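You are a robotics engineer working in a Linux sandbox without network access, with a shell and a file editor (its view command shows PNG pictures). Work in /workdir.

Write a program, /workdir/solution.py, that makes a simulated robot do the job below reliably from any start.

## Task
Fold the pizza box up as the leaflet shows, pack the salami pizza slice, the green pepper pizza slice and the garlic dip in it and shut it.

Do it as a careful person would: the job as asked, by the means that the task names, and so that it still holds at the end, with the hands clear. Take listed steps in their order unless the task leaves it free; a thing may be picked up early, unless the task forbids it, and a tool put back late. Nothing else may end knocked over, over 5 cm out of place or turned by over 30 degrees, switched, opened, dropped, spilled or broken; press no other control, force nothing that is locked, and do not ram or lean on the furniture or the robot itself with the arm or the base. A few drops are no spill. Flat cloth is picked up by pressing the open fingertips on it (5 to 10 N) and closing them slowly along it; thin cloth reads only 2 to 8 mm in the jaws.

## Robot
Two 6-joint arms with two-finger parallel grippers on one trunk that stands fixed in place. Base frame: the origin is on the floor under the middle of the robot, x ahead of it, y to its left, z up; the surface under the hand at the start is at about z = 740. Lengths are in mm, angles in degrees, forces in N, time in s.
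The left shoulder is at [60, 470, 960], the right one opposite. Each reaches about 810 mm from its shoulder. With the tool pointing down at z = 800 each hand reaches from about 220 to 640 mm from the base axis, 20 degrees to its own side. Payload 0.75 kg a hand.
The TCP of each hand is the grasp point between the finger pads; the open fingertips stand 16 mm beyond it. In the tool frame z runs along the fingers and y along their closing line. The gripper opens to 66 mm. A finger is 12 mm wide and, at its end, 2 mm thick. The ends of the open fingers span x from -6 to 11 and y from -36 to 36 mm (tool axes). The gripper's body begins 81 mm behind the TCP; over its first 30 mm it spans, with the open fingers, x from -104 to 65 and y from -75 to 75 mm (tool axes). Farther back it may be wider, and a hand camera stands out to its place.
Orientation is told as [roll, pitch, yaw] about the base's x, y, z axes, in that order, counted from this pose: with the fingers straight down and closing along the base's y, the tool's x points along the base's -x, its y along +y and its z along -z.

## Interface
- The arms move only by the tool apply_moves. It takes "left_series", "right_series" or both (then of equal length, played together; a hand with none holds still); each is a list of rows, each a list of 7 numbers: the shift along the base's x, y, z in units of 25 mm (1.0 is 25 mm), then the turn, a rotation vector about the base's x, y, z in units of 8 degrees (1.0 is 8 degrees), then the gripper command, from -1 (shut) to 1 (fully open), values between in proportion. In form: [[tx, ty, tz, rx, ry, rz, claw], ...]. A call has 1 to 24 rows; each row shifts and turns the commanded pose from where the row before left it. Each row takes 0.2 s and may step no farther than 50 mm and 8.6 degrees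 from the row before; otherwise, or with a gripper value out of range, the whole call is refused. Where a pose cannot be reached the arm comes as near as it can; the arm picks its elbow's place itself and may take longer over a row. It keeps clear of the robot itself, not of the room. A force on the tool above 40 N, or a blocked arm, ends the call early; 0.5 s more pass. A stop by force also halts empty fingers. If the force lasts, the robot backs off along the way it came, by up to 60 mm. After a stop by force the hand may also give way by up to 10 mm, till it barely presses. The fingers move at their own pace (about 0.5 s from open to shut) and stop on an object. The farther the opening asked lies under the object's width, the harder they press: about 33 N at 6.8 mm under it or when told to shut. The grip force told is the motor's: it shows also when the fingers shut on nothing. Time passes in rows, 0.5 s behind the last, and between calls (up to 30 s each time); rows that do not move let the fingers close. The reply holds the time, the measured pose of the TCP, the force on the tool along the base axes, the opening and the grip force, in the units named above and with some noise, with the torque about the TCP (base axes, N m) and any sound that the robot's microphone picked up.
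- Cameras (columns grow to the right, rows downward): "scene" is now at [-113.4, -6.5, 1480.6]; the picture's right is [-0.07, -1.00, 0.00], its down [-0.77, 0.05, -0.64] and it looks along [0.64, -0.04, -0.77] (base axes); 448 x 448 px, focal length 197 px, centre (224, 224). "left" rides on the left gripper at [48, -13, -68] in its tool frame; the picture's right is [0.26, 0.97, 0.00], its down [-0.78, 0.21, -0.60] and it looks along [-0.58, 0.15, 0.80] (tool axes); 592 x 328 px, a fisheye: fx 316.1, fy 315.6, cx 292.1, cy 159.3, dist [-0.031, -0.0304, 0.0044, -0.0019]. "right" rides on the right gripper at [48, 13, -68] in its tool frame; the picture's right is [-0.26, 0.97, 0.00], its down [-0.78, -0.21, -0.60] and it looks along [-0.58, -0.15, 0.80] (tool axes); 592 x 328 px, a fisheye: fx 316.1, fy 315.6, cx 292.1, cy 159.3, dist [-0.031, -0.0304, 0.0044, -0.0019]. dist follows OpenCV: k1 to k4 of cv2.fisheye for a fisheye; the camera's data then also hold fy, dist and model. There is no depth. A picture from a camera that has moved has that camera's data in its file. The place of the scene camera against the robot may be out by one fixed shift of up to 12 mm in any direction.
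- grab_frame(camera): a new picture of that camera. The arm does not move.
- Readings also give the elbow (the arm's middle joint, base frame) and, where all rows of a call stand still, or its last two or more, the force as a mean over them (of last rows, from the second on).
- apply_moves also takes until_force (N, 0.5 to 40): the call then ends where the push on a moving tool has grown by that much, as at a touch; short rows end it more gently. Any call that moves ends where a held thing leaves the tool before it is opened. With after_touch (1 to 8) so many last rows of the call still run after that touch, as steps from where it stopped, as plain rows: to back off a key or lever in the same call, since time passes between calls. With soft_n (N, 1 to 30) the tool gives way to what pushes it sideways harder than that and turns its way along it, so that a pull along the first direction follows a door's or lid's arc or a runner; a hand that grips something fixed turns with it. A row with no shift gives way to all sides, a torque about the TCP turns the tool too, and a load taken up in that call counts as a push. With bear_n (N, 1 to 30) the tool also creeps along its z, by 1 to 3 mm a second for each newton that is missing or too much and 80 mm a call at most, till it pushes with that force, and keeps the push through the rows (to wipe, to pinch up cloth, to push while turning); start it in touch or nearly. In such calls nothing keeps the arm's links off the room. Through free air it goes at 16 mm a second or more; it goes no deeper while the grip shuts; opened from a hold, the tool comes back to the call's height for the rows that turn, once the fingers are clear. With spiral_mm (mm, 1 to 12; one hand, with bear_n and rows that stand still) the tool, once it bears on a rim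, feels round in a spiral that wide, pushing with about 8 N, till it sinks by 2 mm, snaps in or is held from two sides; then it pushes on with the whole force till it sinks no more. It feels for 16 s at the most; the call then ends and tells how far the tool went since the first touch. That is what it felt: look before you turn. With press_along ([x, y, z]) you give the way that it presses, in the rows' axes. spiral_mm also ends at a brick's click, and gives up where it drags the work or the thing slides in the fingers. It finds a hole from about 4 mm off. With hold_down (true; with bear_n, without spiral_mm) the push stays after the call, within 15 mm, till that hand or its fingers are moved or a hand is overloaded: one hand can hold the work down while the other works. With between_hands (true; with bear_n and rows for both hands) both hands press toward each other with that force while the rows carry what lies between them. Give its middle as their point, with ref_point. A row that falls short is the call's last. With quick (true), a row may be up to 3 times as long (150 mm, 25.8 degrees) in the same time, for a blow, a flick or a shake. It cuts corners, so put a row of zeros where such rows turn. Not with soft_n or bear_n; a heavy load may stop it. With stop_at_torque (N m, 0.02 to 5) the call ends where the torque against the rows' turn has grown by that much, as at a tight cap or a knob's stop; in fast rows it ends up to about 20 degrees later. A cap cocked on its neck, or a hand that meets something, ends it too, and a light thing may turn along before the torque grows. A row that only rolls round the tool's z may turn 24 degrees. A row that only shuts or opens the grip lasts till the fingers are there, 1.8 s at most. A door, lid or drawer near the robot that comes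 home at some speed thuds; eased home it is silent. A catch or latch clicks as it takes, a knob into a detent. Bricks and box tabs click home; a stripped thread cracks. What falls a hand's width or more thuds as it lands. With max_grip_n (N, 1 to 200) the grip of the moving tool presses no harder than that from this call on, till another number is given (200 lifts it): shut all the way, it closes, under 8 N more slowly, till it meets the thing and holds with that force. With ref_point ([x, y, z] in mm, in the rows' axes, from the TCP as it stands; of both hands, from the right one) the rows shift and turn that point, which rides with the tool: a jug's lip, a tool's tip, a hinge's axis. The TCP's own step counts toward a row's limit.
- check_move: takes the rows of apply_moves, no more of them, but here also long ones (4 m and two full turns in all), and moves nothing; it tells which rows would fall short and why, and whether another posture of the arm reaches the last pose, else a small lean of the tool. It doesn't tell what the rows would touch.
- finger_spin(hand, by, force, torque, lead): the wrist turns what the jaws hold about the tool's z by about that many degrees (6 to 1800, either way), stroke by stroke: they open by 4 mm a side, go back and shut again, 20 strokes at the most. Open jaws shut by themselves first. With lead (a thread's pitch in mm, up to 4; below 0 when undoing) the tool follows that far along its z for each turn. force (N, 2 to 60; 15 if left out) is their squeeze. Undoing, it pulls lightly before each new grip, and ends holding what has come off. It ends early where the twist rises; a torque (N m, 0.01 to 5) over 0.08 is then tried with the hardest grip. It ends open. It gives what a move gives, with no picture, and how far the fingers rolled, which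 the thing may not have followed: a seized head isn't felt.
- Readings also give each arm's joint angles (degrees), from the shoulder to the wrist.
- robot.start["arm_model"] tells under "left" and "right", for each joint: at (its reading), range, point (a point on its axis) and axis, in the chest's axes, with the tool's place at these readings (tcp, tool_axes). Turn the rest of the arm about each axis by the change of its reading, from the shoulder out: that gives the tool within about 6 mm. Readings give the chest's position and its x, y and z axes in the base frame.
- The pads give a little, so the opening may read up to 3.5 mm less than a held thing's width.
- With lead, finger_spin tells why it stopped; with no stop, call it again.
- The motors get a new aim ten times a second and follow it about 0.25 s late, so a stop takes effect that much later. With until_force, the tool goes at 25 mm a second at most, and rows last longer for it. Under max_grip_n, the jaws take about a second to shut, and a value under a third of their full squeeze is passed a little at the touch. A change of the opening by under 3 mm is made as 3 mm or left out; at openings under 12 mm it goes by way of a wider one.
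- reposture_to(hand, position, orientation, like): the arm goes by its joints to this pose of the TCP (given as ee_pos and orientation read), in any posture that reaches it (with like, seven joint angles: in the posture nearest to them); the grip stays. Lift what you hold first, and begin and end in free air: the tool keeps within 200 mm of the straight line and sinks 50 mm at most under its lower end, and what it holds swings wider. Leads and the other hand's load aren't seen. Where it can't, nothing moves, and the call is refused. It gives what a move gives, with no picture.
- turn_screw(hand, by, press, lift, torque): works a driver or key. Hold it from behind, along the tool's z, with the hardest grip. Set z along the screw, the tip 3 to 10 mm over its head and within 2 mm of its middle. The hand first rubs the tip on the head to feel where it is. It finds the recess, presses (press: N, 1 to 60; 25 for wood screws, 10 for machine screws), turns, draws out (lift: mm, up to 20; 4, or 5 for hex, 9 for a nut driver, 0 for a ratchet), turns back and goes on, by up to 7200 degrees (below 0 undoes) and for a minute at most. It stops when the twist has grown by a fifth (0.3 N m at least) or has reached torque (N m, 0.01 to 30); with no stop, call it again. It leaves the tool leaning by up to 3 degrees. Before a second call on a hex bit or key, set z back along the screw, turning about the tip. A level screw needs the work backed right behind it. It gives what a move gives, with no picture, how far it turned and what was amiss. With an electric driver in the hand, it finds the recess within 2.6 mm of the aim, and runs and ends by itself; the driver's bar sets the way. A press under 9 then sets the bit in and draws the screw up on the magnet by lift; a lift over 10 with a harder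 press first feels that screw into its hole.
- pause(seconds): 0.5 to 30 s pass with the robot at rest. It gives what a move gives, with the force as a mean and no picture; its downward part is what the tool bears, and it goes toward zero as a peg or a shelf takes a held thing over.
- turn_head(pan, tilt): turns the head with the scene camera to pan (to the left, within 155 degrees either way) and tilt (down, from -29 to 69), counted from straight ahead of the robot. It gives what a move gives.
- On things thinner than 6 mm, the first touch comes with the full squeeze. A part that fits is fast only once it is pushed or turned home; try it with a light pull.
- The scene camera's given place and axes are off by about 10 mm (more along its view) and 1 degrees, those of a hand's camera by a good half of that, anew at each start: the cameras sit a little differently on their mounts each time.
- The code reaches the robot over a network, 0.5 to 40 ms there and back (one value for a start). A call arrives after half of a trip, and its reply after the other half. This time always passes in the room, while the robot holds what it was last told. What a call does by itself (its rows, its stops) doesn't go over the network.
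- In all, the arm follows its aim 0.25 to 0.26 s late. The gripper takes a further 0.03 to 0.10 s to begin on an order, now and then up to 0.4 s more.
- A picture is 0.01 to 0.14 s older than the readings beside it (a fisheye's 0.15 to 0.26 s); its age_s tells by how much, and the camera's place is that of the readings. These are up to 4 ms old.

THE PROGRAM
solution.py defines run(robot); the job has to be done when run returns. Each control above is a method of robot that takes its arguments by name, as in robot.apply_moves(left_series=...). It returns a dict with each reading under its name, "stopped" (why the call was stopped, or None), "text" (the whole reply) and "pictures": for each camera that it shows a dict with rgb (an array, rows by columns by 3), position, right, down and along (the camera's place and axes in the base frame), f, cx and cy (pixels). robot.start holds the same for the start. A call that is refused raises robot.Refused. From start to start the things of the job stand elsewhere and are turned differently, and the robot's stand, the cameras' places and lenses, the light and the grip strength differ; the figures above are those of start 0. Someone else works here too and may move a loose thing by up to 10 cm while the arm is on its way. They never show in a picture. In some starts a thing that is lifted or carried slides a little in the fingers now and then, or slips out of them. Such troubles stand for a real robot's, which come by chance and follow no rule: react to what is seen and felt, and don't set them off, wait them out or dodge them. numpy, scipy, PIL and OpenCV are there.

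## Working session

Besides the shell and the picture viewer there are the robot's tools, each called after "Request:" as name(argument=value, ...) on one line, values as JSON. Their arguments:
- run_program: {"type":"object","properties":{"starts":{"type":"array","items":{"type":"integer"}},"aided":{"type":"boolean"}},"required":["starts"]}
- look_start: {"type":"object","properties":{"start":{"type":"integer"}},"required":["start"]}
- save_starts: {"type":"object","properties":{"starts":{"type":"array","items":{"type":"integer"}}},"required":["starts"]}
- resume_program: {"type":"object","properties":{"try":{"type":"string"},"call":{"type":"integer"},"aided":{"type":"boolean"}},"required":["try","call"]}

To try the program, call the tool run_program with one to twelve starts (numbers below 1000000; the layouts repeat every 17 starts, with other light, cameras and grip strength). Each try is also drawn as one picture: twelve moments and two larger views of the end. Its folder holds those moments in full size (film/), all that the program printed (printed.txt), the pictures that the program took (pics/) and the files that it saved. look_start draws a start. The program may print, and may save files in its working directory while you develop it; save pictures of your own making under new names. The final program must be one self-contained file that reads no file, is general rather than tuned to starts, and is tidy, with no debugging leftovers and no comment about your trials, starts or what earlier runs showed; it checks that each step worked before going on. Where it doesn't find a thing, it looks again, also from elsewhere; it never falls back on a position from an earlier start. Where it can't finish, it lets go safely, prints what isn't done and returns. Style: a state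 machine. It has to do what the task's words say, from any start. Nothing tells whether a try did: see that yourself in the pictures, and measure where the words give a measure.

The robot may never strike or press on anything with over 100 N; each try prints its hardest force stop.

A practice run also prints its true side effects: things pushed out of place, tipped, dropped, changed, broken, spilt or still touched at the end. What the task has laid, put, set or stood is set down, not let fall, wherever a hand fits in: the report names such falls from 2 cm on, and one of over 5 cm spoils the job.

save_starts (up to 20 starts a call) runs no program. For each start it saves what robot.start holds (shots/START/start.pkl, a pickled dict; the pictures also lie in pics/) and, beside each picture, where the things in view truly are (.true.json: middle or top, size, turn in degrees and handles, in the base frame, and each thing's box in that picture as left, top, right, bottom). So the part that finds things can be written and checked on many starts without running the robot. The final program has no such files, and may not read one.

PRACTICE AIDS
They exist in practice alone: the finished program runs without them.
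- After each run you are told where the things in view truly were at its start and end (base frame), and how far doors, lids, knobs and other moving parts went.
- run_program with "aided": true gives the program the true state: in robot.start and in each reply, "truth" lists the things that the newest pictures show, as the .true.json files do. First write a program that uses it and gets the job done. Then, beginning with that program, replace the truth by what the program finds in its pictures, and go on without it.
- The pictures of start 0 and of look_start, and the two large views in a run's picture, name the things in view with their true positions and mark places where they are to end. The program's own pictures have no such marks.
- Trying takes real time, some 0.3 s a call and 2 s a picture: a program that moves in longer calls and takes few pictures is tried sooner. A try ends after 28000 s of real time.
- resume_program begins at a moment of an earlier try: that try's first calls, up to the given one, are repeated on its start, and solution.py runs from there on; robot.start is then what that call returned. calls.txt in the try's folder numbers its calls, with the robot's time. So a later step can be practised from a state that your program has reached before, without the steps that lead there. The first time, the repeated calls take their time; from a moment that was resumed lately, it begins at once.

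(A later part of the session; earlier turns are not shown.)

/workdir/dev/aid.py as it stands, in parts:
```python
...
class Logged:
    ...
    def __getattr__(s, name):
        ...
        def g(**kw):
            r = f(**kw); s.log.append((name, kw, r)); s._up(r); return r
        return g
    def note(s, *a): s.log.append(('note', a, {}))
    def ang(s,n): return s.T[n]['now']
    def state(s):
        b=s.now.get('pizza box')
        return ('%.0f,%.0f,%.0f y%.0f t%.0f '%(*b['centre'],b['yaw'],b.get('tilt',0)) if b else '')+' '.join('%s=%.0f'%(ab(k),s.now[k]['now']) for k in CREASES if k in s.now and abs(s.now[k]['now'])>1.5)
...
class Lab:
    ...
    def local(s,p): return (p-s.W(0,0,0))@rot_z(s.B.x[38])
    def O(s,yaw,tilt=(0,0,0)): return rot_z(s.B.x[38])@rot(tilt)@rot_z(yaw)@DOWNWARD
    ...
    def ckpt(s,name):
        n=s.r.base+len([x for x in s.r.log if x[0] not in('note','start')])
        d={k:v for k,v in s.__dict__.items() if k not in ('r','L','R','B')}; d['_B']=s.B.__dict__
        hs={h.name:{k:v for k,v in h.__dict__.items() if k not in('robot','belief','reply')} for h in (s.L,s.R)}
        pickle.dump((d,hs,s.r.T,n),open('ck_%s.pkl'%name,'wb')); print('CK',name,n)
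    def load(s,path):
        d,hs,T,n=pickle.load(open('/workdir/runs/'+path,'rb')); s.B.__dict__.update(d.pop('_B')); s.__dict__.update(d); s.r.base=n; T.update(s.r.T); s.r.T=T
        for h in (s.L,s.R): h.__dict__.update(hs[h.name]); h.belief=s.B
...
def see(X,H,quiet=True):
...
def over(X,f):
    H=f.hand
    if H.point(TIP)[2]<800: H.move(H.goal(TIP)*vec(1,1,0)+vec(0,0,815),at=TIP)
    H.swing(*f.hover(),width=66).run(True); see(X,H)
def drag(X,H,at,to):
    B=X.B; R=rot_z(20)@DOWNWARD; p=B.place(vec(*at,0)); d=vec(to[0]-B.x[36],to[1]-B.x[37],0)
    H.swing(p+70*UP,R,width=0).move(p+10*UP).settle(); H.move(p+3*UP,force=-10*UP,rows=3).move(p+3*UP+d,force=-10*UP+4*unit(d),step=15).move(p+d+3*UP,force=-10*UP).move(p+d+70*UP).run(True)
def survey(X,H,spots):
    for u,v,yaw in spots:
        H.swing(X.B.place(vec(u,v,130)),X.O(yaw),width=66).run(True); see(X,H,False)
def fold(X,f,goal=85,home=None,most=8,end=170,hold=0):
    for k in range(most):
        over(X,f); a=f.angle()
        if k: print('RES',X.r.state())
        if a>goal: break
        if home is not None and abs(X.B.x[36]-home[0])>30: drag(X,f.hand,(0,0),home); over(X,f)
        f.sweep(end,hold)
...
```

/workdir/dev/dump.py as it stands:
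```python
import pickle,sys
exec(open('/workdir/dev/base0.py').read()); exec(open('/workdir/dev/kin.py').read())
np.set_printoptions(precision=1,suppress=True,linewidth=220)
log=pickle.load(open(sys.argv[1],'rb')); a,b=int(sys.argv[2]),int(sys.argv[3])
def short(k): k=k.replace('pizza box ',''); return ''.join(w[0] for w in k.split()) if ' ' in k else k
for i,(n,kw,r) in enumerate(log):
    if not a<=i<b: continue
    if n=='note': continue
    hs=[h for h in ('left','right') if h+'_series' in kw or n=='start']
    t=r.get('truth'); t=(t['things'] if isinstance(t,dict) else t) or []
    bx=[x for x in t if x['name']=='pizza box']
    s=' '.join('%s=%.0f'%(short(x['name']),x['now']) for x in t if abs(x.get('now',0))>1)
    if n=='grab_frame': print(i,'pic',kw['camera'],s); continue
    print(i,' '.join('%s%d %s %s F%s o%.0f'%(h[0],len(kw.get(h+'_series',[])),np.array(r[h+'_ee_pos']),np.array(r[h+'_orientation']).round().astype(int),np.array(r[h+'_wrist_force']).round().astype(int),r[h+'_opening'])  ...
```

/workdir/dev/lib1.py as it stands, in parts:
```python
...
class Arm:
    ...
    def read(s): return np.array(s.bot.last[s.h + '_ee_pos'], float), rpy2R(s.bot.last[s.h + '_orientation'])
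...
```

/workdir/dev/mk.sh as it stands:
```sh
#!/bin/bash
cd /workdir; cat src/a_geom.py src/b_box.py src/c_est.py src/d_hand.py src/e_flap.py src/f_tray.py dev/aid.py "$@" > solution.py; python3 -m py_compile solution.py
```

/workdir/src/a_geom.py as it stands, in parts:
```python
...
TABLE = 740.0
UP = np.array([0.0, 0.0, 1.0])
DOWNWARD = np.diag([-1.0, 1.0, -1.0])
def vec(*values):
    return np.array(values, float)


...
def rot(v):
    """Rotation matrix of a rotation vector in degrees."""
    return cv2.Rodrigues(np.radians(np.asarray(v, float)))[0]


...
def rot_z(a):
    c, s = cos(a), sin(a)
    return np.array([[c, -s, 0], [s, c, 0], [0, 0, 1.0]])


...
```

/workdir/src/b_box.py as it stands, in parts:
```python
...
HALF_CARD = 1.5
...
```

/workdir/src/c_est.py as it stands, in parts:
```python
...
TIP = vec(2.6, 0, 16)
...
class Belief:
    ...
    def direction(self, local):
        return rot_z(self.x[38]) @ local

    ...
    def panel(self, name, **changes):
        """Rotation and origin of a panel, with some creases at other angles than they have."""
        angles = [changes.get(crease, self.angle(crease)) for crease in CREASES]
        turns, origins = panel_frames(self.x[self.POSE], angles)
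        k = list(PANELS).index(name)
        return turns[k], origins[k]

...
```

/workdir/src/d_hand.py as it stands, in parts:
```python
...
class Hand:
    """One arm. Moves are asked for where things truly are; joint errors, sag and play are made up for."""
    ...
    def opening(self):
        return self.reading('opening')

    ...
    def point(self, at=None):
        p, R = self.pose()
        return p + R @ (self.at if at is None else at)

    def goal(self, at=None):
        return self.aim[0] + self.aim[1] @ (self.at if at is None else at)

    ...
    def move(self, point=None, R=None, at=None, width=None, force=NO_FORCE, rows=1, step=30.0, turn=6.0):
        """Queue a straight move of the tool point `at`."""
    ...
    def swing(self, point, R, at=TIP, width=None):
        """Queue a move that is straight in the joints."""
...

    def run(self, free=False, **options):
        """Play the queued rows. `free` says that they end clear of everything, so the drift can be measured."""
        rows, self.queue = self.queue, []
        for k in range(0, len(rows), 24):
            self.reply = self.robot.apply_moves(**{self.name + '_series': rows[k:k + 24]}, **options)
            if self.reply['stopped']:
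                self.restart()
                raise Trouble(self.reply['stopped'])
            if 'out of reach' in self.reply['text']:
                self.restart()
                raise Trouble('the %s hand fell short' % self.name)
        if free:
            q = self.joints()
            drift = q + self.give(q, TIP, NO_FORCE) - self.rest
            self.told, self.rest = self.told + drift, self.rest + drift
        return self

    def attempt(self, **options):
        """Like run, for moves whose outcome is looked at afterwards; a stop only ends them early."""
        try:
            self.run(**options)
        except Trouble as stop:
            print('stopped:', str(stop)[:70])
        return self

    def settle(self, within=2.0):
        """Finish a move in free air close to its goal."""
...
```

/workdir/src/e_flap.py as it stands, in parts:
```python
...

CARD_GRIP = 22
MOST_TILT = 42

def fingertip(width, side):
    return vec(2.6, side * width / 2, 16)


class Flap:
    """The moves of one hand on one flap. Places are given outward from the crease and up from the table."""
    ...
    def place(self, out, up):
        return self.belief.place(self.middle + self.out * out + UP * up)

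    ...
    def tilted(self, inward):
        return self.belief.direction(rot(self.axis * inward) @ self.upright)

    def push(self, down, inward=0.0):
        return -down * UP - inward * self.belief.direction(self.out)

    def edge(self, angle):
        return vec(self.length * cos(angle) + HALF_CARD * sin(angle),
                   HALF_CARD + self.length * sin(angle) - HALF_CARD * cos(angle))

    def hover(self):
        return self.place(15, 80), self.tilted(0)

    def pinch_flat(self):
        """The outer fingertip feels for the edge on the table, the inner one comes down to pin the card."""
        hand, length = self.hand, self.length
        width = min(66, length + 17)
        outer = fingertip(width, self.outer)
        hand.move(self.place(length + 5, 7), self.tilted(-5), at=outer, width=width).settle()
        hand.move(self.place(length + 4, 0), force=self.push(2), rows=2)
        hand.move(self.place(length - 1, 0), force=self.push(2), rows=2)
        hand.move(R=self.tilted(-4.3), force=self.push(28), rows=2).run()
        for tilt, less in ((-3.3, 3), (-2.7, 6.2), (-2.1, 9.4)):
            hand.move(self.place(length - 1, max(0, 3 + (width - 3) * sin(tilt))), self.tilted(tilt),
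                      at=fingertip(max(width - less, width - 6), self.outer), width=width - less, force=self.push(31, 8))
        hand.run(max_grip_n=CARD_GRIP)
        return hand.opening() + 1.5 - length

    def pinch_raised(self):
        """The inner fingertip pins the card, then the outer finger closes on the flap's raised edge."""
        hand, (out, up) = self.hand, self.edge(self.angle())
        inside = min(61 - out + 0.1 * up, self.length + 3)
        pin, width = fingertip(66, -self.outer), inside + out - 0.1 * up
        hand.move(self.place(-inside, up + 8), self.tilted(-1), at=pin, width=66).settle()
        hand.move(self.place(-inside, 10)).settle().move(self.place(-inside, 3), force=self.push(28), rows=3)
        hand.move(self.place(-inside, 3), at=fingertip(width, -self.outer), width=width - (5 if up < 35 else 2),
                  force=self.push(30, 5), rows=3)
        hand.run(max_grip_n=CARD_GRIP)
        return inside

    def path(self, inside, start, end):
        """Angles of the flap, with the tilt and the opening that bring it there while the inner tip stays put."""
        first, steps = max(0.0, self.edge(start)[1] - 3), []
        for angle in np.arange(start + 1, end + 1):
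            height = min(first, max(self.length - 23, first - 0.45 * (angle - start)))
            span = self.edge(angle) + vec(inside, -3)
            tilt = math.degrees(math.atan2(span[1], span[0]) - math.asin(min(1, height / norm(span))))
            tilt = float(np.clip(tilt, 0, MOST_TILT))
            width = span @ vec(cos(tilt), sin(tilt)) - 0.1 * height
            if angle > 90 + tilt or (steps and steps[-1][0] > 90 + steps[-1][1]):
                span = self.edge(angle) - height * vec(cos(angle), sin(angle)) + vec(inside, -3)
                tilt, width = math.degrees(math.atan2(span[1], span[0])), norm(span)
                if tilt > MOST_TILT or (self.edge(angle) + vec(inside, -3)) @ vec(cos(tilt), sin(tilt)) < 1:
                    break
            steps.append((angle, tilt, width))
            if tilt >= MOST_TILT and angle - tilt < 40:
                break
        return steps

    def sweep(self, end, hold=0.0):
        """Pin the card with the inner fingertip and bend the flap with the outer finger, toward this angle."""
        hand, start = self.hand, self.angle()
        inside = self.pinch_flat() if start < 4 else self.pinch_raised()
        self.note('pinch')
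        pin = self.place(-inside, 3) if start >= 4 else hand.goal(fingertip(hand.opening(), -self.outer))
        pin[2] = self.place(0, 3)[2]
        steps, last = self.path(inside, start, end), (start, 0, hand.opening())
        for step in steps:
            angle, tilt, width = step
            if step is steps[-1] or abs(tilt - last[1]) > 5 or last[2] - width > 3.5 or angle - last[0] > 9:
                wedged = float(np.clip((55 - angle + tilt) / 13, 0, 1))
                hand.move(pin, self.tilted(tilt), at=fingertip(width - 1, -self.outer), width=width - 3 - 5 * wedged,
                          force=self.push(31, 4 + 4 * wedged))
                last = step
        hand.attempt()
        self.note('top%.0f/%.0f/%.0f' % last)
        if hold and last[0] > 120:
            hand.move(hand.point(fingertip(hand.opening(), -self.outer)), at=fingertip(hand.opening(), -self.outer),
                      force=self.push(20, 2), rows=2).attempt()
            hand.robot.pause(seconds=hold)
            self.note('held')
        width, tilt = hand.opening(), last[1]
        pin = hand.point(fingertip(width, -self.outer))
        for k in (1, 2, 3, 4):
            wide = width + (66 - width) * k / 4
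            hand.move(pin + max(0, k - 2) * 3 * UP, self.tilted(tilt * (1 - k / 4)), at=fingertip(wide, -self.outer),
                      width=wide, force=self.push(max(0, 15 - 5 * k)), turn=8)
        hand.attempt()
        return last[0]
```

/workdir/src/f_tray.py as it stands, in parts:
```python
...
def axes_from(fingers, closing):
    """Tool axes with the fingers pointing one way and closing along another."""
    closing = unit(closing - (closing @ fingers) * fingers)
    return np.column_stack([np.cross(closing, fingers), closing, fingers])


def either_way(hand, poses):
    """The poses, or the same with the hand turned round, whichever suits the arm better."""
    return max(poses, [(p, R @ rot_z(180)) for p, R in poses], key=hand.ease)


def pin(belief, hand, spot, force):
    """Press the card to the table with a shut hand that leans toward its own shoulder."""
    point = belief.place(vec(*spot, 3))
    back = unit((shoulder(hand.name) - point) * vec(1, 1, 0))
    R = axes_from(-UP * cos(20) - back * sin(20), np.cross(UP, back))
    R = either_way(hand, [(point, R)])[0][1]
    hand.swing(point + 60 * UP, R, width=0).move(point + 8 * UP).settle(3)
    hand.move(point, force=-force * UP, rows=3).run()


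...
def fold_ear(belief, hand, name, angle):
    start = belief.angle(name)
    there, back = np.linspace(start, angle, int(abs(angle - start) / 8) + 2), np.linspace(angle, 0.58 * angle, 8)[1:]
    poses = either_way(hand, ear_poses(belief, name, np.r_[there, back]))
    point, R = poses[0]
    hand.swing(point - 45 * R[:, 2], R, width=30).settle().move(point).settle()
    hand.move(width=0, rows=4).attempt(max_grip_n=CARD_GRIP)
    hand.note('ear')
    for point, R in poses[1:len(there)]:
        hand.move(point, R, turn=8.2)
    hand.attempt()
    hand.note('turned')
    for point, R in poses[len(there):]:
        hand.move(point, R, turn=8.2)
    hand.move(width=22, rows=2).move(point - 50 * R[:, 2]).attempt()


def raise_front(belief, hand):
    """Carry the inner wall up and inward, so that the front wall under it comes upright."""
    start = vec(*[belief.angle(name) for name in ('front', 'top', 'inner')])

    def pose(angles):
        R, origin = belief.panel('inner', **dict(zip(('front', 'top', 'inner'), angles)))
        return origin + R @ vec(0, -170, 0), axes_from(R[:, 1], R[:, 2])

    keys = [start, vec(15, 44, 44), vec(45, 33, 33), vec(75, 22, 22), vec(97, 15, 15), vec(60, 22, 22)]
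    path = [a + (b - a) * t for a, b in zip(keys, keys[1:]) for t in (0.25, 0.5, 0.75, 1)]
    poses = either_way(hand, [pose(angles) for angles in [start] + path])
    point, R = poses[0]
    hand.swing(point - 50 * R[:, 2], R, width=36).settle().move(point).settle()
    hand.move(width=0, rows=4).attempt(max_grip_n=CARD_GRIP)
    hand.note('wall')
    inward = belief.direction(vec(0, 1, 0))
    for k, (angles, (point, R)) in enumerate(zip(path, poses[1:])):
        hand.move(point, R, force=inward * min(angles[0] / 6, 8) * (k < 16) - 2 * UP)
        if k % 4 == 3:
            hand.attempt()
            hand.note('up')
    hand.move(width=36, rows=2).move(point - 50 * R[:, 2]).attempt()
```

Request:
resume_program(try="023_start15", call=12, aided=true)

```text
start 15: the program ran to its end; ended at 125 s after 59 calls; force stops 1, the hardest at 43 N; side effects: pz box left side is still touched; picture: runs/025_start15/film.png
truly, at the start (base frame, mm): pizza box middle [409.0, -217.0, 741.0], turned -8.0 degrees; salami pizza slice middle [542.0, 241.0, 761.0], turned -90.0 degrees; pizza box inside top [409.0, -216.0, 743.0], turned -8.0 degrees; green pepper pizza slice middle [455.0, 239.0, 761.0], turned 90.0 degrees; garlic dip middle [360.0, 240.0, 764.0], turned -90.0 degrees; pizza serving board middle [450.0, 240.0, 746.0], turned -90.0 degrees; pizza box left back ear middle [316.0, -86.0, 741.0], turned to 0.0 degrees (shut 90.0, open 0.0); pizza box lid flap middle [458.0, 113.0, 741.0], turned to 0.0 degrees (shut 90.0, open 0.0); pizza box left lid wing middle [343.0, 26.0, 741.0], turned to 0.0 degrees (shut 90.0, open 0.0); pizza box left side middle [299.0, -201.0, 741.0], turned to 0.0 degrees (shut 90.0, open 0.0); pizza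 box back wall middle [426.0, -102.0, 741.0], turned to -0.0 degrees (shut 90.0, open 0.0); pizza box lid middle [442.0, 8.0, 741.0], turned to 0.0 degrees (shut 90.0, open 0.0); pizza box right lid wing middle [543.0, -4.0, 741.0], turned to 0.0 degrees (shut 90.0, open 0.0); pizza box left front ear middle [282.0, -317.0, 741.0], turned to -0.0 degrees (shut 90.0, open 0.0); pizza box right back ear middle [536.0, -119.0, 741.0], turned to 0.0 degrees (shut 90.0, open 0.0); pizza box front wall middle [392.0, -332.0, 741.0], turned to -0.0 degrees (shut 90.0, open 0.0)
truly, at the end (base frame, mm): pizza box middle [417.0, -259.0, 741.0], turned -9.0 degrees; salami pizza slice middle [542.0, 241.0, 761.0], turned -90.0 degrees; pizza box inside top [417.0, -258.0, 743.0], turned -9.0 degrees; green pepper pizza slice middle [455.0, 239.0, 761.0], turned 90.0 degrees; garlic dip middle [360.0, 240.0, 764.0], turned -90.0 degrees; pizza box left side middle [310.0, -243.0, 754.0], turned to 29.4 degrees (shut 90.0, open 0.0); pizza box left back ear middle [327.0, -129.0, 754.0], turned to 0.1 degrees (shut 90.0, open 0.0); pizza box left front ear middle [292.0, -359.0, 754.0], turned to 0.2 degrees (shut 90.0, open 0.0); pizza box back wall middle [434.0, -144.0, 742.0], turned to 0.1 degrees (shut 90.0, open 0.0); pizza box front wall middle [399.0, -374.0, 742.0], turned to 0.2 degrees (shut 90.0, open 0.0); pizza box wall top middle [395.0, -402.0, 742.0], turned to -0.0 degrees (shut 90.0, open 0.0); pizza box right side middle [507.0, -273.0, 766.0], turned to 77.5 degrees (shut 90.0, open 0.0); pizza box inner wall middle [391.0, -429.0, 742.0], turned to -0.0 degrees (shut 90.0, open 0.0); pizza box right back ear middle [525.0, -159.0, 765.0], turned to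 -1.2 degrees (shut 90.0, open 0.0); pizza box left lid wing middle [351.0, -16.0, 742.0], turned to 0.0 degrees (shut 90.0, open 0.0); pizza box right front ear middle [490.0, -389.0, 765.0], turned to -1.1 degrees (shut 90.0, open 0.0)
truly, parts that move: pizza box left back ear turns from 90 (shut) to 0 (open) degrees: 0 at the start, 0 to 0.1 on the way, 0.1 at the end; pizza box lid flap turns from 90 (shut) to 0 (open) degrees: 0 at the start, 0 to 0 on the way, 0 at the end; pizza box left lid wing turns from 90 (shut) to 0 (open) degrees: 0 at the start, 0 to 0 on the way, 0 at the end; pizza box left side turns from 90 (shut) to 0 (open) degrees: 0 at the start, 0 to 63.8 on the way, 29.4 at the end; pizza box back wall turns from 90 (shut) to 0 (open) degrees: -0 at the start, -0 to 0.1 on the way, 0.1 at the end; pizza box lid turns from 90 (shut) to 0 (open) degrees: 0 at the start, 0 to 0 on the way, 0 at the end; pizza box right lid wing turns from 90 (shut) to 0 (open) degrees: 0 at the start, 0 to 0.1 on the way, 0.1 at the end; pizza box left front ear turns from 90 (shut) to 0 (open) degrees: -0 at the start, -0 to 0.2 on the way, 0.2 at the end
pinch i-15,2 o43,-1 F23,13 w58/4 a0 | top54/42/55 i-12,3 o21,33 F26,7 w44/0 a14 | RES 387,-266,742 y-9 t0 si+=14
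pinch i-17,2 o47,1 F31,7 w64/19 a15 | stopped: stopped in row 9 (right hand): the held thing left the tool; the comma
top68/42/53 i-11,4 o22,33 F3,-0 w45/0 a58 | RES 374,-264,742 y-11 t0 si+=28
pinch i-22,2 o41,0 F34,7 w64/19 a28 | stopped: stopped in row 17 (right hand): the held thing left the tool; the comm
top132/42/13 i-16,5 o-9,12 F3,1 w10/2 a128 | held i-17,4 o-10,11 F21,5 w10/1 a134 | RES 365,-263,742 y-11 t0 si+=78
CK b 43
pinch i-7,2 o48,0 F27,12 w56/0 a0 | top52/42/53 i-7,4 o25,33 F25,10 w43/0 a16 | RES 410,-259,742 y-9 t0 si+=78 si-=16
pinch i-11,2 o45,1 F33,12 w57/2 a16 | top70/42/53 i-10,4 o24,35 F30,15 w46/9 a64 | RES 416,-259,742 y-9 t0 si+=78 si-=29
TROUBLE stopped in row 6 (right hand): the force on the tool passed its limit at 43 N (the readings are from after the stop); the commanded pose is now the measured one 417,-259,741 y-9 t0 si+=78 si-=29
```

```bash
cd /workdir; sed -i 's/self.push(28)/self.push(PIN_FORCE - 2)/g; s/self.push(31, 8)/self.push(PIN_FORCE, 7)/; s/self.push(30, 5)/self.push(PIN_FORCE, 4)/; s/self.push(31, 4 + 4 \* wedged)/self.push(PIN_FORCE, 3 + 4 * wedged)/; s/^MOST_TILT = 42/MOST_TILT = 42\nPIN_FORCE = 26/' src/e_flap.py
cat > dev/e21.py <<'E'
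def main(X):
    X.load('025_start15/ck_b.pkl'); A=X.R; B=X.B
    drag(X,A,(0,0),(420,-260))
    fold(X,Flap(X.B,A,'side-',10),75,home=(430,-260),most=6,end=138,hold=30); X.ckpt('c')
    drag(X,A,(0,0),(395,-260))
    X.L.swing(B.place(vec(0,330,130)),rot_z(-50)@rot([0,-15,0])@DOWNWARD,width=66).run(True); see(X,X.L,False)
    pin(B,X.L,(0,325),15); X.L.note('pin'); X.ckpt('d')
    for n in ('front ear+','front ear-','back ear-','back ear+'):
        A.swing(B.place(vec(60 if '+' in n else -60,-90 if 'front' in n else 60,110)),X.O(50),width=66).run(True); see(X,A)
        fold_ear(B,A,n,150)
    see(X,A); print(X.r.state()); X.ckpt('e')
E
dev/mk.sh dev/e21.py
```

```text
(no output)
```

Request:
resume_program(try="025_start15", call=43, aided=true)

```text
start 15: the program ran to its end; ended at 336 s after 104 calls; force stops 1, the hardest at 41 N; side effects: pz box flap is still touched; picture: runs/026_start15/film.png
truly, at the start (base frame, mm): pizza box middle [409.0, -217.0, 741.0], turned -8.0 degrees; salami pizza slice middle [542.0, 241.0, 761.0], turned -90.0 degrees; pizza box inside top [409.0, -216.0, 743.0], turned -8.0 degrees; green pepper pizza slice middle [455.0, 239.0, 761.0], turned 90.0 degrees; garlic dip middle [360.0, 240.0, 764.0], turned -90.0 degrees; pizza serving board middle [450.0, 240.0, 746.0], turned -90.0 degrees; pizza box left back ear middle [316.0, -86.0, 741.0], turned to 0.0 degrees (shut 90.0, open 0.0); pizza box lid flap middle [458.0, 113.0, 741.0], turned to 0.0 degrees (shut 90.0, open 0.0); pizza box left lid wing middle [343.0, 26.0, 741.0], turned to 0.0 degrees (shut 90.0, open 0.0); pizza box left side middle [299.0, -201.0, 741.0], turned to 0.0 degrees (shut 90.0, open 0.0); pizza box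 back wall middle [426.0, -102.0, 741.0], turned to -0.0 degrees (shut 90.0, open 0.0); pizza box lid middle [442.0, 8.0, 741.0], turned to 0.0 degrees (shut 90.0, open 0.0); pizza box right lid wing middle [543.0, -4.0, 741.0], turned to 0.0 degrees (shut 90.0, open 0.0); pizza box left front ear middle [282.0, -317.0, 741.0], turned to -0.0 degrees (shut 90.0, open 0.0); pizza box right back ear middle [536.0, -119.0, 741.0], turned to 0.0 degrees (shut 90.0, open 0.0); pizza box front wall middle [392.0, -332.0, 741.0], turned to -0.0 degrees (shut 90.0, open 0.0)
truly, at the end (base frame, mm): pizza box middle [469.0, -270.0, 742.0], turned -8.0 degrees; salami pizza slice middle [542.0, 241.0, 761.0], turned -90.0 degrees; pizza box inside top [469.0, -268.0, 743.0], turned -8.0 degrees; green pepper pizza slice middle [455.0, 239.0, 761.0], turned 90.0 degrees; garlic dip middle [360.0, 240.0, 764.0], turned -90.0 degrees; pizza box lid flap middle [513.0, 61.0, 741.0], turned to 0.0 degrees (shut 90.0, open 0.0); pizza box lid middle [499.0, -45.0, 741.0], turned to -0.0 degrees (shut 90.0, open 0.0); pizza box right back ear middle [576.0, -168.0, 765.0], turned to -1.1 degrees (shut 90.0, open 0.0); pizza box right side middle [560.0, -282.0, 766.0], turned to 77.1 degrees (shut 90.0, open 0.0); pizza box left lid wing middle [399.0, -28.0, 742.0], turned to 1.2 degrees (shut 90.0, open 0.0); pizza box right lid wing middle [600.0, -55.0, 742.0], turned to 0.1 degrees (shut 90.0, open 0.0); pizza box back wall middle [484.0, -155.0, 742.0], turned to 0.0 degrees (shut 90.0, open 0.0); pizza box left back ear middle [412.0, -167.0, 774.0], turned to 76.1 degrees (shut 90.0, open 0.0); pizza box right front ear middle [520.0, -373.0, 772.0], turned to 76.1 degrees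 (shut 90.0, open 0.0); pizza serving board middle [450.0, 240.0, 746.0], turned -90.0 degrees; pizza box left side middle [374.0, -257.0, 765.0], turned to 68.9 degrees (shut 90.0, open 0.0)
truly, parts that move: pizza box left back ear turns from 90 (shut) to 0 (open) degrees: 0 at the start, -1.7 to 149.3 on the way, 76.1 at the end; pizza box lid flap turns from 90 (shut) to 0 (open) degrees: 0 at the start, 0 to 0.4 on the way, 0 at the end; pizza box left lid wing turns from 90 (shut) to 0 (open) degrees: 0 at the start, 0 to 1.2 on the way, 1.2 at the end; pizza box left side turns from 90 (shut) to 0 (open) degrees: 0 at the start, 0 to 135.3 on the way, 68.9 at the end; pizza box back wall turns from 90 (shut) to 0 (open) degrees: -0 at the start, -0.1 to 1.5 on the way, 0 at the end; pizza box lid turns from 90 (shut) to 0 (open) degrees: 0 at the start, -0.1 to 0 on the way, -0 at the end; pizza box right lid wing turns from 90 (shut) to 0 (open) degrees: 0 at the start, 0 to 0.1 on the way, 0.1 at the end; pizza box left front ear turns from 90 (shut) to 0 (open) degrees: -0 at the start, -1.7 to 149.8 on the way, 76.5 at the end
pinch i-8,2 o48,-0 F22,12 w56/0 a0 | top52/42/53 i-6,4 o26,33 F21,10 w43/0 a10 | RES 415,-259,741 y-8 t0 si+=78 si-=10
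pinch i-10,2 o48,1 F29,8 w58/8 a10 | top63/42/55 i-8,4 o27,36 F24,13 w48/8 a56 | RES 423,-260,742 y-8 t0 si+=77 si-=26
pinch i-14,2 o42,1 F31,11 w57/2 a26 | stopped: stopped in row 15 (right hand): the force on the tool passed its limit
top132/42/13 i-12,8 o18,37 F6,-1 w41/0 a46 | held i-2,6 o8,15 F9,0 w13/0 a15 | RES 436,-260,742 y-7 t0 si+=77 si-=22
pinch i-12,2 o44,2 F27,11 w56/2 a22 | top79/42/50 i-13,4 o19,33 F23,13 w43/6 a71 | RES 447,-261,742 y-7 t0 si+=77 si-=32
pinch i-16,2 o39,1 F28,10 w56/0 a32 | top132/42/14 i-17,4 o-9,11 F27,10 w11/5 a135 | held i-16,4 o-5,13 F13,-2 w14/0 a124 | RES 455,-261,742 y-7 t0 si+=77 si-=74
pinch i-46,2 o12,1 F26,7 w58/0 a58 | top139/23/37 i-46,3 o-15,16 F19,4 w33/0 a84 | held i-45,3 o-14,16 F12,-3 w34/0 a82 | CK c 108
look left 112 0.97 1.5 [ 4.9 -1.9  0.3] 740.0
pin p-2,325,3 F-6,3,23 w0/24 470,-270,742 y-7 t0 si+=77 si-=69
CK d 116
ear p92,-125,30 F-2,0,2 w2/21 468,-269,742 y-8 t0 si+=76
turned p75,-57,36 F-6,-2,1 w2/20 469,-270,743 y-8 t0 si+=78 fe+=149 si-=69
ear p-97,-126,29 F-2,-1,3 w2/20 469,-270,742 y-7 t0 fe+=76 si-=69 fe-=-2
turned p-80,-59,35 F3,2,2 w2/20 469,-270,742 y-8 t0 fe+=76 si-=69 fe-=150
ear p-99,123,31 F-2,-2,3 w2/21 469,-270,742 y-8 t0 si+=77 si-=69 fe-=76
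turned p-81,57,38 F3,2,-0 w2/21 469,-270,742 y-8 t0 si+=77 si-=69 fe-=76 be-=149
TROUBLE the right hand cannot reach [ 596. -162.  831.] 469,-270,742 y-8 t0 si+=77 fe+=76 si-=69 be-=76
```

```bash
cd /workdir; python3 dev/dump.py runs/026_start15/log.pkl 60 80 | cut -c1-150
```

```text
60 pic right ls=74 lbe=-1 lfe=-1 rs=77 llw=1 rbe=-1
62 r2 [ 388.5 -242.5  814.3] [ 0  0 86] F[-4 -2  2] o66 ([455.0, -261.0, 742.0], -7.0, 0) ls=74 lbe=-1 lfe=-1 rs=77 rbe=-1 llw=1 
63 r2 [ 387.  -239.2  766. ] [ 0  0 87] F[ 2 -1  2] o66 ([488.0, -261.0, 742.0], -7.0, 0) ls=57 lbe=-1 lfe=-1 rs=77 llw=1 rbe=-1 
64 r1 [ 388.5 -244.2  765.6] [ 0  0 86] F[ 4  4 -4] o66 ([488.0, -261.0, 742.0], -7.0, 0) ls=58 lbe=-1 lfe=-1 rs=77 rbe=-1 llw=1 
65 r1 [ 391.2 -241.8  767.6] [ 0  0 86] F[-1 -1 -3] o66 ([488.0, -261.0, 742.0], -7.0, 0) ls=58 lbe=-1 lfe=-1 rs=77 rbe=-1 llw=1 
66 r1 [ 387.4 -242.   766. ] [ 0  0 86] F[ 4  3 -3] o66 ([488.0, -261.0, 742.0], -7.0, 0) ls=58 lbe=-1 lfe=-1 rs=77 llw=1 rbe=-1 
67 r6 [ 388.  -244.7  758.3] [ 1  1 86] F[-8 -2 26] o58 ([488.0, -261.0, 741.0], -7.0, 0) ls=58 lbe=-1 lfe=-1 rs=77 rbe=-1 llw=1 
68 r9 [ 407.9 -244.6  767.3] [25 -1 86] F[-4  0 19] o33 ([487.0, -261.0, 741.0], -7.0, 0) ls=84 lbe=-1 lfe=-1 rs=77 rbe=-1 llw=1 
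69 r2 [ 407.  -244.7  767.3] [24 -2 86] F[ 3  1 12] o34 ([487.0, -261.0, 741.0], -7.0, 0) ls=82 lbe=-1 lfe=-1 rs=77 rbe=-1 llw=1 
70  ([488.0, -261.0, 741.0], -7.0, 0) ls=82 lbe=-1 lfe=-1 rs=77 rbe=-1 llw=1 
71 r4 [ 383.5 -241.6  765.5] [ 1  0 87] F[ 5  3 -3] o66 ([493.0, -260.0, 742.0], -7.0, 0) ls=74 lbe=-1 lfe=-1 rs=77 llw=1 rbe=-1 
72 r12 [ 458.6 -259.7  767.2] [ 0  1 23] F[-1  0  2] o0 ([529.0, -265.0, 742.0], -4.0, 0) ls=74 lbe=-1 lfe=-1 rs=77 rbe=-1 llw=1 
73 r12 [ 394.9 -262.1  826.5] [ 1  1 22] F[ 0 -1 -4] o0 ([470.0, -270.0, 742.0], -7.0, 0) ls=69 lbe=-1 lfe=-1 rs=77 rbe=-1 llw=1 
74 l8 [493.4  70.9 886.9] [  0 -15 -49] F[-7  6  0] o66 ([470.0, -270.0, 742.0], -7.0, 0) ls=69 lbe=-1 lfe=-1 rs=77 llw=1 
75 l1 [493.8  69.8 886.5] [  0 -15 -50] F[-6  6  0] o66 ([470.0, -270.0, 742.0], -7.0, 0) ls=69 lbe=-1 lfe=-1 rs=77 llw=1 
76 pic left ls=69 lbe=-1 lfe=-1 rs=77 llw=1
78 l4 [506.3  48.3 770. ] [  3 -20 -45] F[2 0 2] o0 ([470.0, -270.0, 742.0], -7.0, 0) ls=69 lbe=-1 lfe=-1 llw=1 rs=77 
79 l1 [506.4  47.8 766.8] [  2 -20 -45] F[-7  6  2] o0 ([470.0, -270.0, 742.0], -7.0, 0) ls=69 lbe=-1 lfe=-1 llw=1 rs=77 
```

```bash
cd /workdir; python3 - <<'E'
s=open('src/d_hand.py').read()
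s=s.replace('''    def run(self''','''    def travel(self, point, R, at=TIP, width=None, height=75.0):
        """Queue a way to this pose that first rises to a height over the table and comes down from above."""
        level = TABLE + height
        if self.goal(TIP)[2] < level - 2:
            self.move(np.r_[self.goal(TIP)[:2], level], at=TIP)
        self.swing(np.r_[point[:2], max(point[2], level)], R, at, width)
        return self.move(point) if point[2] < level else self

    def run(self''')
open('src/d_hand.py','w').write(s)
s=open('src/e_flap.py').read()
a=s.index('    def pinch_raised'); b=s.index('    def path')
s=s[:a]+'''    def pinch_raised(self):
        """The inner fingertip pins the card, then the outer finger closes on the flap's raised edge."""
        hand, (out, up) = self.hand, self.edge(self.angle())
        inside, clear = min(62 - out + 0.1 * up, self.length + 3), min(59 - max(out, 0), self.length + 3)
        pin, width = fingertip(66, -self.outer), inside + out - 0.1 * up
        hand.move(self.place(-clear, up + 10), self.tilted(-1), at=pin, width=66).settle()
        hand.move(self.place(-clear, 9)).move(self.place(-inside, 8)).settle()
        hand.move(self.place(-inside, 2), force=self.push(3), rows=2).move(force=self.push(3))
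        hand.move(self.place(-inside, 3), force=self.push(PIN_FORCE - 2), rows=2)
        hand.move(self.place(-inside, 3), at=fingertip(width, -self.outer), width=width - (5 if up < 35 else 2),
                  force=self.push(PIN_FORCE, 4), rows=3)
        hand.run(max_grip_n=CARD_GRIP)
        return inside

'''+s[b:]
a=s.index('        for step in steps:'); b=s.index('        width, tilt = hand.opening()')
s=s[:a]+'''        for step in steps:
            angle, tilt, width = step
            if step is steps[-1] or abs(tilt - last[1]) > 5 or last[2] - width > 3.5 or angle - last[0] > 9:
                wedged = float(np.clip((55 - angle + tilt) / 13, 0, 1))
                hand.move(pin, self.tilted(tilt), at=fingertip(width - 1, -self.outer),
                          width=width - 3 - 5 * wedged if width > 16 else 0, force=self.push(PIN_FORCE, 3 + 4 * wedged))
                last = step
                if tilt >= MOST_TILT and len(hand.queue) >= 3 and step is not steps[-1]:
                    if not hand.attempt() or hand.opening() > width + 3:
                        break
        hand.attempt()
        self.note('top%.0f/%.0f/%.0f' % last)
        if hold and last[0] > 120 and hand.opening() < last[2] + 5:
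            if not hand.force.any():
                hand.move(force=self.push(12), rows=2).attempt()
            hand.robot.pause(seconds=hold)
            self.note('held')
'''+s[b:]
s=s.replace('''        hand.attempt()
        return last[0]''','''        hand.move(hand.goal() + 55 * UP).attempt()
        return last[0]''')
open('src/e_flap.py','w').write(s)
s=open('src/d_hand.py').read()
s=s.replace('''            print('stopped:', str(stop)[:70])
        return self
''','''            print('stopped:', str(stop)[:60])
            return False
        return True
''')
open('src/d_hand.py','w').write(s)
s=open('src/f_tray.py').read()
s=s.replace("hand.swing(point + 60 * UP, R, width=0).move(point + 8 * UP).settle(3)\n    hand.move(point, force=-force * UP, rows=3).run()","hand.travel(point + 8 * UP, R, width=0).settle(3)\n    hand.move(point - UP, force=-3 * UP, rows=2).move(point, force=-force * UP, rows=2).run()")
s=s.replace("hand.swing(point - 45 * R[:, 2], R, width=30)","hand.travel(point - 45 * R[:, 2], R, width=30)").replace("hand.swing(point - 50 * R[:, 2], R, width=36)","hand.travel(point - 50 * R[:, 2], R, width=36)")
open('src/f_tray.py','w').write(s)
s=open('dev/aid.py').read()
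s=s.replace("H.swing(p+70*UP,R,width=0).move(p+10*UP).settle()","H.travel(p+10*UP,R,width=0).settle()").replace("H.swing(X.B.place(vec(u,v,130))","H.travel(X.B.place(vec(u,v,130))")
s=s.replace("    if H.point(TIP)[2]<800: H.move(H.goal(TIP)*vec(1,1,0)+vec(0,0,815),at=TIP)\n    H.swing(*f.hover()","    H.travel(*f.hover()")
open('dev/aid.py','w').write(s)
E
cat > dev/e21.py <<'E'
def main(X):
    X.load('025_start15/ck_b.pkl'); A=X.R; B=X.B
    drag(X,A,(0,0),(420,-260))
    fold(X,Flap(X.B,A,'side-',10),72,home=(430,-260),most=6,end=138,hold=30); X.ckpt('c')
    drag(X,A,(0,0),(395,-260))
    X.L.travel(B.place(vec(0,330,130)),rot_z(-50)@rot([0,-15,0])@DOWNWARD,width=66).run(True); see(X,X.L)
    pin(B,X.L,(0,325),10); H=Hand.note; Hand.note=lambda *a:0
    for n in ('front ear+','front ear-','back ear-','back ear+'):
        A.travel(B.place(vec(60 if '+' in n else -60,-90 if 'front' in n else 60,110)),X.O(50),width=66).run(True); see(X,A)
        fold_ear(B,A,n,158)
    Hand.note=H; see(X,A); print(X.r.state()); X.ckpt('e')
    X.L.move(X.L.goal()+40*UP).run(True)
    fold(X,Flap(X.B,A,'inner',0),55,most=6,end=135); X.ckpt('f')
E
dev/mk.sh dev/e21.py
```

```text
(no output)
```

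Request:
resume_program(try="025_start15", call=43, aided=true)

```text
start 15: the program ran to its end; ended at 236 s after 92 calls; force stops 2, the hardest at 42 N; side effects: pz box flap is still touched; picture: runs/027_start15/film.png
truly, at the start (base frame, mm): pizza box middle [409.0, -217.0, 741.0], turned -8.0 degrees; salami pizza slice middle [542.0, 241.0, 761.0], turned -90.0 degrees; pizza box inside top [409.0, -216.0, 743.0], turned -8.0 degrees; green pepper pizza slice middle [455.0, 239.0, 761.0], turned 90.0 degrees; garlic dip middle [360.0, 240.0, 764.0], turned -90.0 degrees; pizza serving board middle [450.0, 240.0, 746.0], turned -90.0 degrees; pizza box left back ear middle [316.0, -86.0, 741.0], turned to 0.0 degrees (shut 90.0, open 0.0); pizza box lid flap middle [458.0, 113.0, 741.0], turned to 0.0 degrees (shut 90.0, open 0.0); pizza box left lid wing middle [343.0, 26.0, 741.0], turned to 0.0 degrees (shut 90.0, open 0.0); pizza box left side middle [299.0, -201.0, 741.0], turned to 0.0 degrees (shut 90.0, open 0.0); pizza box back wall middle [426.0, -102.0, 741.0], turned to -0.0 degrees (shut 90.0, open 0.0); pizza box lid middle [442.0, 8.0, 741.0], turned to 0.0 degrees (shut 90.0, open 0.0); pizza box right lid wing middle [543.0, -4.0, 741.0], turned to 0.0 degrees (shut 90.0, open 0.0); pizza box left front ear middle [282.0, -317.0, 741.0], turned to -0.0 degrees (shut 90.0, open 0.0); pizza box right back ear middle [536.0, -119.0, 741.0], turned to 0.0 degrees (shut 90.0, open 0.0); pizza box front wall middle [392.0, -332.0, 741.0], turned to -0.0 degrees (shut 90.0, open 0.0)
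truly, at the end (base frame, mm): pizza box middle [409.0, -260.0, 742.0], turned -10.0 degrees; salami pizza slice middle [542.0, 241.0, 761.0], turned -90.0 degrees; pizza box inside top [409.0, -258.0, 743.0], turned -10.0 degrees; green pepper pizza slice middle [455.0, 239.0, 761.0], turned 90.0 degrees; garlic dip middle [360.0, 240.0, 764.0], turned -90.0 degrees; pizza box lid flap middle [469.0, 68.0, 741.0], turned to 0.1 degrees (shut 90.0, open 0.0); pizza box lid middle [450.0, -36.0, 742.0], turned to -0.0 degrees (shut 90.0, open 0.0); pizza box right back ear middle [521.0, -163.0, 766.0], turned to -1.1 degrees (shut 90.0, open 0.0); pizza box right side middle [500.0, -277.0, 766.0], turned to 76.7 degrees (shut 90.0, open 0.0); pizza box left lid wing middle [351.0, -15.0, 742.0], turned to 0.1 degrees (shut 90.0, open 0.0); pizza box right lid wing middle [550.0, -51.0, 742.0], turned to 0.1 degrees (shut 90.0, open 0.0); pizza box back wall middle [430.0, -146.0, 742.0], turned to -0.2 degrees (shut 90.0, open 0.0); pizza box left back ear middle [358.0, -157.0, 773.0], turned to 80.6 degrees (shut 90.0, open 0.0); pizza serving board middle [450.0, 240.0, 746.0], turned -90.0 degrees; pizza box right front ear middle [455.0, -363.0, 772.0], turned to 79.7 degrees (shut 90.0, open 0.0); pizza box left side middle [316.0, -243.0, 765.0], turned to 72.0 degrees (shut 90.0, open 0.0)
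truly, parts that move: pizza box left back ear turns from 90 (shut) to 0 (open) degrees: 0 at the start, -3.7 to 157.1 on the way, 80.6 at the end; pizza box lid flap turns from 90 (shut) to 0 (open) degrees: 0 at the start, 0 to 0.1 on the way, 0.1 at the end; pizza box left lid wing turns from 90 (shut) to 0 (open) degrees: 0 at the start, 0 to 0.1 on the way, 0.1 at the end; pizza box left side turns from 90 (shut) to 0 (open) degrees: 0 at the start, 0 to 138.5 on the way, 72 at the end; pizza box back wall turns from 90 (shut) to 0 (open) degrees: -0 at the start, -0.2 to 0.1 on the way, -0.2 at the end; pizza box lid turns from 90 (shut) to 0 (open) degrees: 0 at the start, 0 to 0 on the way, -0 at the end; pizza box right lid wing turns from 90 (shut) to 0 (open) degrees: 0 at the start, 0 to 0.1 on the way, 0.1 at the end; pizza box left front ear turns from 90 (shut) to 0 (open) degrees: -0 at the start, -3.7 to 155.5 on the way, 80.1 at the end
pinch i-7,2 o48,-0 F30,13 w55/0 a0 | top51/42/53 i-6,4 o26,32 F24,10 w43/0 a10 | RES 413,-259,741 y-8 t0 si+=78 si-=10
pinch i-13,2 o48,1 F26,6 w61/14 a11 | stopped: stopped in row 4 (right hand): the force on the tool passed 
top64/42/55 i-9,2 o41,7 F2,-3 w51/0 a13 | RES 421,-260,742 y-8 t0 si+=77 si-=12
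pinch i-13,2 o48,1 F24,6 w61/13 a12 | top66/42/55 i-9,4 o26,35 F22,11 w46/0 a16 | RES 430,-261,742 y-8 t0 si+=77 si-=16
pinch i-15,2 o47,1 F28,9 w61/13 a16 | top71/42/53 i-11,4 o22,34 F24,12 w45/6 a60 | RES 443,-260,742 y-7 t0 si+=77 si-=29
pinch i-20,2 o40,1 F27,9 w60/8 a30 | top131/42/15 i-14,8 o-10,11 F29,7 w5/13 a138 | held i-14,8 o-10,11 F29,7 w5/13 a134 | RES 455,-259,742 y-7 t0 si+=77 si-=72
CK c 98
TROUBLE the right hand cannot reach [ 540. -161.  831.] 409,-260,742 y-10 t0 si+=77 fe+=80 si-=72 be-=81
```

```bash
cd /workdir; python3 - <<'E'
s=open('src/e_flap.py').read()
s=s.replace("CARD_GRIP = 22\n","CARD_GRIP = 24\nEDGE_GRIP = 16\n").replace("PIN_FORCE = 26","PIN_FORCE = 24")
s=s.replace("        hand.run(max_grip_n=CARD_GRIP)","        hand.run(max_grip_n=EDGE_GRIP)")
s=s.replace('''width=width - 3 - 5 * wedged if width > 16 else 0, force=self.push(PIN_FORCE, 3 + 4 * wedged))
                last = step
                if tilt >= MOST_TILT and len(hand.queue) >= 3 and step is not steps[-1]:
                    if not hand.attempt() or hand.opening() > width + 3:
                        break
        hand.attempt()
''','''width=max(0, width - 4 - 12 * wedged) if width > 16 else 0,
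                          force=self.push(PIN_FORCE, 3 + 3 * wedged))
                last = step
                if tilt >= MOST_TILT and len(hand.queue) >= 3 and step is not steps[-1]:
                    if not hand.attempt(max_grip_n=grip) or hand.opening() > width + 3:
                        break
                    grip = CARD_GRIP
        if hand.queue:
            hand.attempt(max_grip_n=grip)
''').replace("        for step in steps:\n","        grip = EDGE_GRIP if start < 50 else CARD_GRIP\n        for step in steps:\n")
s=s.replace("force=self.push(PIN_FORCE, 7)","force=self.push(PIN_FORCE, 6)")
open('src/e_flap.py','w').write(s)
s=open('src/f_tray.py').read()
s=s.replace("point - 45 * R[:, 2]","point - 32 * R[:, 2]").replace("hand.move(width=22, rows=2).move(point - 50 * R[:, 2])","hand.move(width=22, rows=2).move(point - 32 * R[:, 2])")
open('src/f_tray.py','w').write(s)
E
cat > dev/e22.py <<'E'
def main(X):
    X.load('027_start15/ck_c.pkl'); A=X.R; B=X.B
    drag(X,A,(0,0),(375,-320))
    X.L.travel(B.place(vec(0,330,130)),rot_z(-50)@rot([0,-15,0])@DOWNWARD,width=66).run(True); see(X,X.L)
    pin(B,X.L,(0,325),10); H=Hand.note; Hand.note=lambda *a:0
    for n in ('front ear+','front ear-','back ear-','back ear+'):
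        A.travel(B.place(vec(60 if '+' in n else -60,-90 if 'front' in n else 60,110)),X.O(50),width=66).run(True); see(X,A)
        fold_ear(B,A,n,158)
    Hand.note=H; see(X,A); print(X.r.state())
    X.L.move(X.L.goal()+40*UP).run(True); X.ckpt('e')
    fold(X,Flap(X.B,A,'inner',0),55,most=6,end=135); X.ckpt('f')
E
dev/mk.sh dev/e22.py
```

```text
(no output)
```

Request:
resume_program(try="027_start15", call=98, aided=true)

```text
start 15: the program ran to its end; ended at 302 s after 81 calls; force stops 2, the hardest at 42 N; side effects: none; picture: runs/028_start15/film.png
truly, at the start (base frame, mm): pizza box middle [409.0, -217.0, 741.0], turned -8.0 degrees; salami pizza slice middle [542.0, 241.0, 761.0], turned -90.0 degrees; pizza box inside top [409.0, -216.0, 743.0], turned -8.0 degrees; green pepper pizza slice middle [455.0, 239.0, 761.0], turned 90.0 degrees; garlic dip middle [360.0, 240.0, 764.0], turned -90.0 degrees; pizza serving board middle [450.0, 240.0, 746.0], turned -90.0 degrees; pizza box left back ear middle [316.0, -86.0, 741.0], turned to 0.0 degrees (shut 90.0, open 0.0); pizza box lid flap middle [458.0, 113.0, 741.0], turned to 0.0 degrees (shut 90.0, open 0.0); pizza box left lid wing middle [343.0, 26.0, 741.0], turned to 0.0 degrees (shut 90.0, open 0.0); pizza box left side middle [299.0, -201.0, 741.0], turned to 0.0 degrees (shut 90.0, open 0.0); pizza box back wall middle [426.0, -102.0, 741.0], turned to -0.0 degrees (shut 90.0, open 0.0); pizza box lid middle [442.0, 8.0, 741.0], turned to 0.0 degrees (shut 90.0, open 0.0); pizza box right lid wing middle [543.0, -4.0, 741.0], turned to 0.0 degrees (shut 90.0, open 0.0); pizza box left front ear middle [282.0, -317.0, 741.0], turned to -0.0 degrees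 (shut 90.0, open 0.0); pizza box right back ear middle [536.0, -119.0, 741.0], turned to 0.0 degrees (shut 90.0, open 0.0); pizza box front wall middle [392.0, -332.0, 741.0], turned to -0.0 degrees (shut 90.0, open 0.0)
truly, at the end (base frame, mm): pizza box middle [398.0, -275.0, 742.0], turned -10.0 degrees; salami pizza slice middle [542.0, 241.0, 761.0], turned -90.0 degrees; pizza box inside top [398.0, -273.0, 743.0], turned -10.0 degrees; green pepper pizza slice middle [455.0, 239.0, 761.0], turned 90.0 degrees; garlic dip middle [360.0, 240.0, 764.0], turned -90.0 degrees; pizza box lid flap middle [455.0, 54.0, 742.0], turned to 0.0 degrees (shut 90.0, open 0.0); pizza box inner wall middle [372.0, -425.0, 765.0], turned to 74.9 degrees (shut 90.0, open 0.0); pizza box lid middle [436.0, -51.0, 741.0], turned to -0.0 degrees (shut 90.0, open 0.0); pizza box wall top middle [373.0, -417.0, 742.0], turned to 1.4 degrees (shut 90.0, open 0.0); pizza box front wall middle [378.0, -389.0, 742.0], turned to -0.0 degrees (shut 90.0, open 0.0); pizza box right front ear middle [445.0, -378.0, 772.0], turned to 79.2 degrees (shut 90.0, open 0.0); pizza box left front ear middle [316.0, -355.0, 774.0], turned to 79.3 degrees (shut 90.0, open 0.0); pizza box right lid wing middle [537.0, -65.0, 742.0], turned to 0.1 degrees (shut 90.0, open 0.0); pizza box left lid wing middle [337.0, -30.0, 742.0], turned to 0.1 degrees (shut 90.0, open 0.0); pizza box back wall middle [418.0, -160.0, 742.0], turned to 0.0 degrees (shut 90.0, open 0.0); pizza box right side middle [489.0, -290.0, 766.0], turned to 76.7 degrees (shut 90.0, open 0.0)
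truly, parts that move: pizza box left back ear turns from 90 (shut) to 0 (open) degrees: 0 at the start, -3.7 to 156.9 on the way, 80.8 at the end; pizza box lid flap turns from 90 (shut) to 0 (open) degrees: 0 at the start, 0 to 0.2 on the way, 0 at the end; pizza box left lid wing turns from 90 (shut) to 0 (open) degrees: 0 at the start, 0 to 0.1 on the way, 0.1 at the end; pizza box left side turns from 90 (shut) to 0 (open) degrees: 0 at the start, 0 to 138.5 on the way, 71 at the end; pizza box back wall turns from 90 (shut) to 0 (open) degrees: -0 at the start, -0.4 to 0.1 on the way, 0 at the end; pizza box lid turns from 90 (shut) to 0 (open) degrees: 0 at the start, -0.1 to 0 on the way, -0 at the end; pizza box right lid wing turns from 90 (shut) to 0 (open) degrees: 0 at the start, 0 to 0.1 on the way, 0.1 at the end; pizza box left front ear turns from 90 (shut) to 0 (open) degrees: -0 at the start, -3.7 to 155 on the way, 79.3 at the end
396,-301,742 y-10 t0 si+=77 fe+=80 be+=79 si-=71 be-=81
CK e 147
pinch i-9,2 o47,-0 F10,5 w56/0 a0 | top50/42/55 i-8,3 o28,36 F22,7 w48/15 a48 | RES 396,-291,742 y-10 t0 in=17 si+=77 fe+=80 si-=71 fe-=80
pinch i-13,2 o48,1 F18,8 w61/13 a17 | top70/42/54 i-8,4 o22,32 F16,7 w41/4 a62 | RES 398,-275,742 y-10 t0 in=29 si+=77 fe+=79 fe-=79
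pinch i-16,2 o43,1 F23,7 w60/8 a30 | top132/42/12 i-9,8 o-6,11 F29,10 w3/24 a142 | RES 398,-275,742 y-10 t0 in=75 si+=77 fe+=79 fe-=79
CK f 179
```

```bash
cd /workdir; python3 - <<'E'
s=open('src/f_tray.py').read()
s=s.replace("keys = [start, vec(15, 44, 44), vec(45, 33, 33), vec(75, 22, 22), vec(97, 15, 15), vec(60, 22, 22)]","keys = [start, vec(25, 5, 90), vec(55, 3, 75), vec(78, 2, 55), vec(97, 1, 38), vec(60, 1, 55)]")
s+='''

def roll_inner_wall(belief, hand):
    """One finger rolls the inner wall over the ears and down; the other meets it outside the front wall."""
    inward = belief.direction(vec(0, 1, 0))
    R = either_way(hand, [(belief.place(vec(0, -100, 50)), axes_from(-UP, inward))])[0][1]
    lead = np.sign(R[:, 1] @ inward)

    def touch(angles):
        turn, origin = belief.panel('inner', **dict(zip(('front', 'top', 'inner'), angles)))
        return origin + turn @ vec(0, -177, -HALF_CARD)

    start = vec(*[belief.angle(name) for name in ('front', 'top', 'inner')])
    hand.travel(touch(start) - 25 * inward, R, at=fingertip(66, lead), width=66, height=115).settle()
    hand.move(touch(start) - 4 * inward)
    for angles, outer, push in (((75, 2, 65), -200, (4, 3)), ((92, 5, 75), -200, (4, 8)), ((92, 20, 90), -110, (2, 12)),
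                                ((90, 50, 90), -92, (0, 12)), ((90, 75, 90), -90, (0, 8)), ((90, 90, 90), -88, (0, 6))):
        point = touch(angles)
        width = min(66, belief.local(point)[1] - outer)
        hand.move(hand.goal(), at=hand.at)
        start, width0 = hand.goal(), hand.width
        for t in (0.33, 0.67, 1):
            wide = width0 + (width - width0) * t
            hand.move(start + (point - start) * t, at=fingertip(wide, lead), width=wide, force=inward * push[0] - UP * push[1])
        hand.attempt(max_grip_n=200)
        hand.note('roll')
    hand.move(width=0, rows=4, force=-6 * UP).attempt()
    hand.note('squeezed')
    hand.move(at=TIP, width=30, rows=2).move(hand.goal() + 60 * UP).attempt()
'''
open('src/f_tray.py','w').write(s)
s=open('dev/aid.py').read()
s=s.replace("r = f(**kw); s.log","r = f(**kw)\n            if r.get('sound') or 'click' in r['text'] or 'thud' in r['text']: print('SOUND',r.get('sound') or r['text'][-150:])\n            s.log")
open('dev/aid.py','w').write(s)
E
cat > dev/e23.py <<'E'
def main(X):
    X.load('028_start15/ck_f.pkl'); A=X.R; B=X.B
    pin(B,X.L,(0,300),22); X.L.note('pin')
    raise_front(B,A)
    A.travel(B.place(vec(0,-140,130)),X.O(20),width=66).run(True); see(X,A); print(X.r.state()); X.ckpt('g')
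    roll_inner_wall(B,A)
    A.travel(B.place(vec(0,-90,130)),X.O(20),width=66).run(True); see(X,A); print(X.r.state()); X.ckpt('h')
E
dev/mk.sh dev/e23.py
```

```text
(no output)
```

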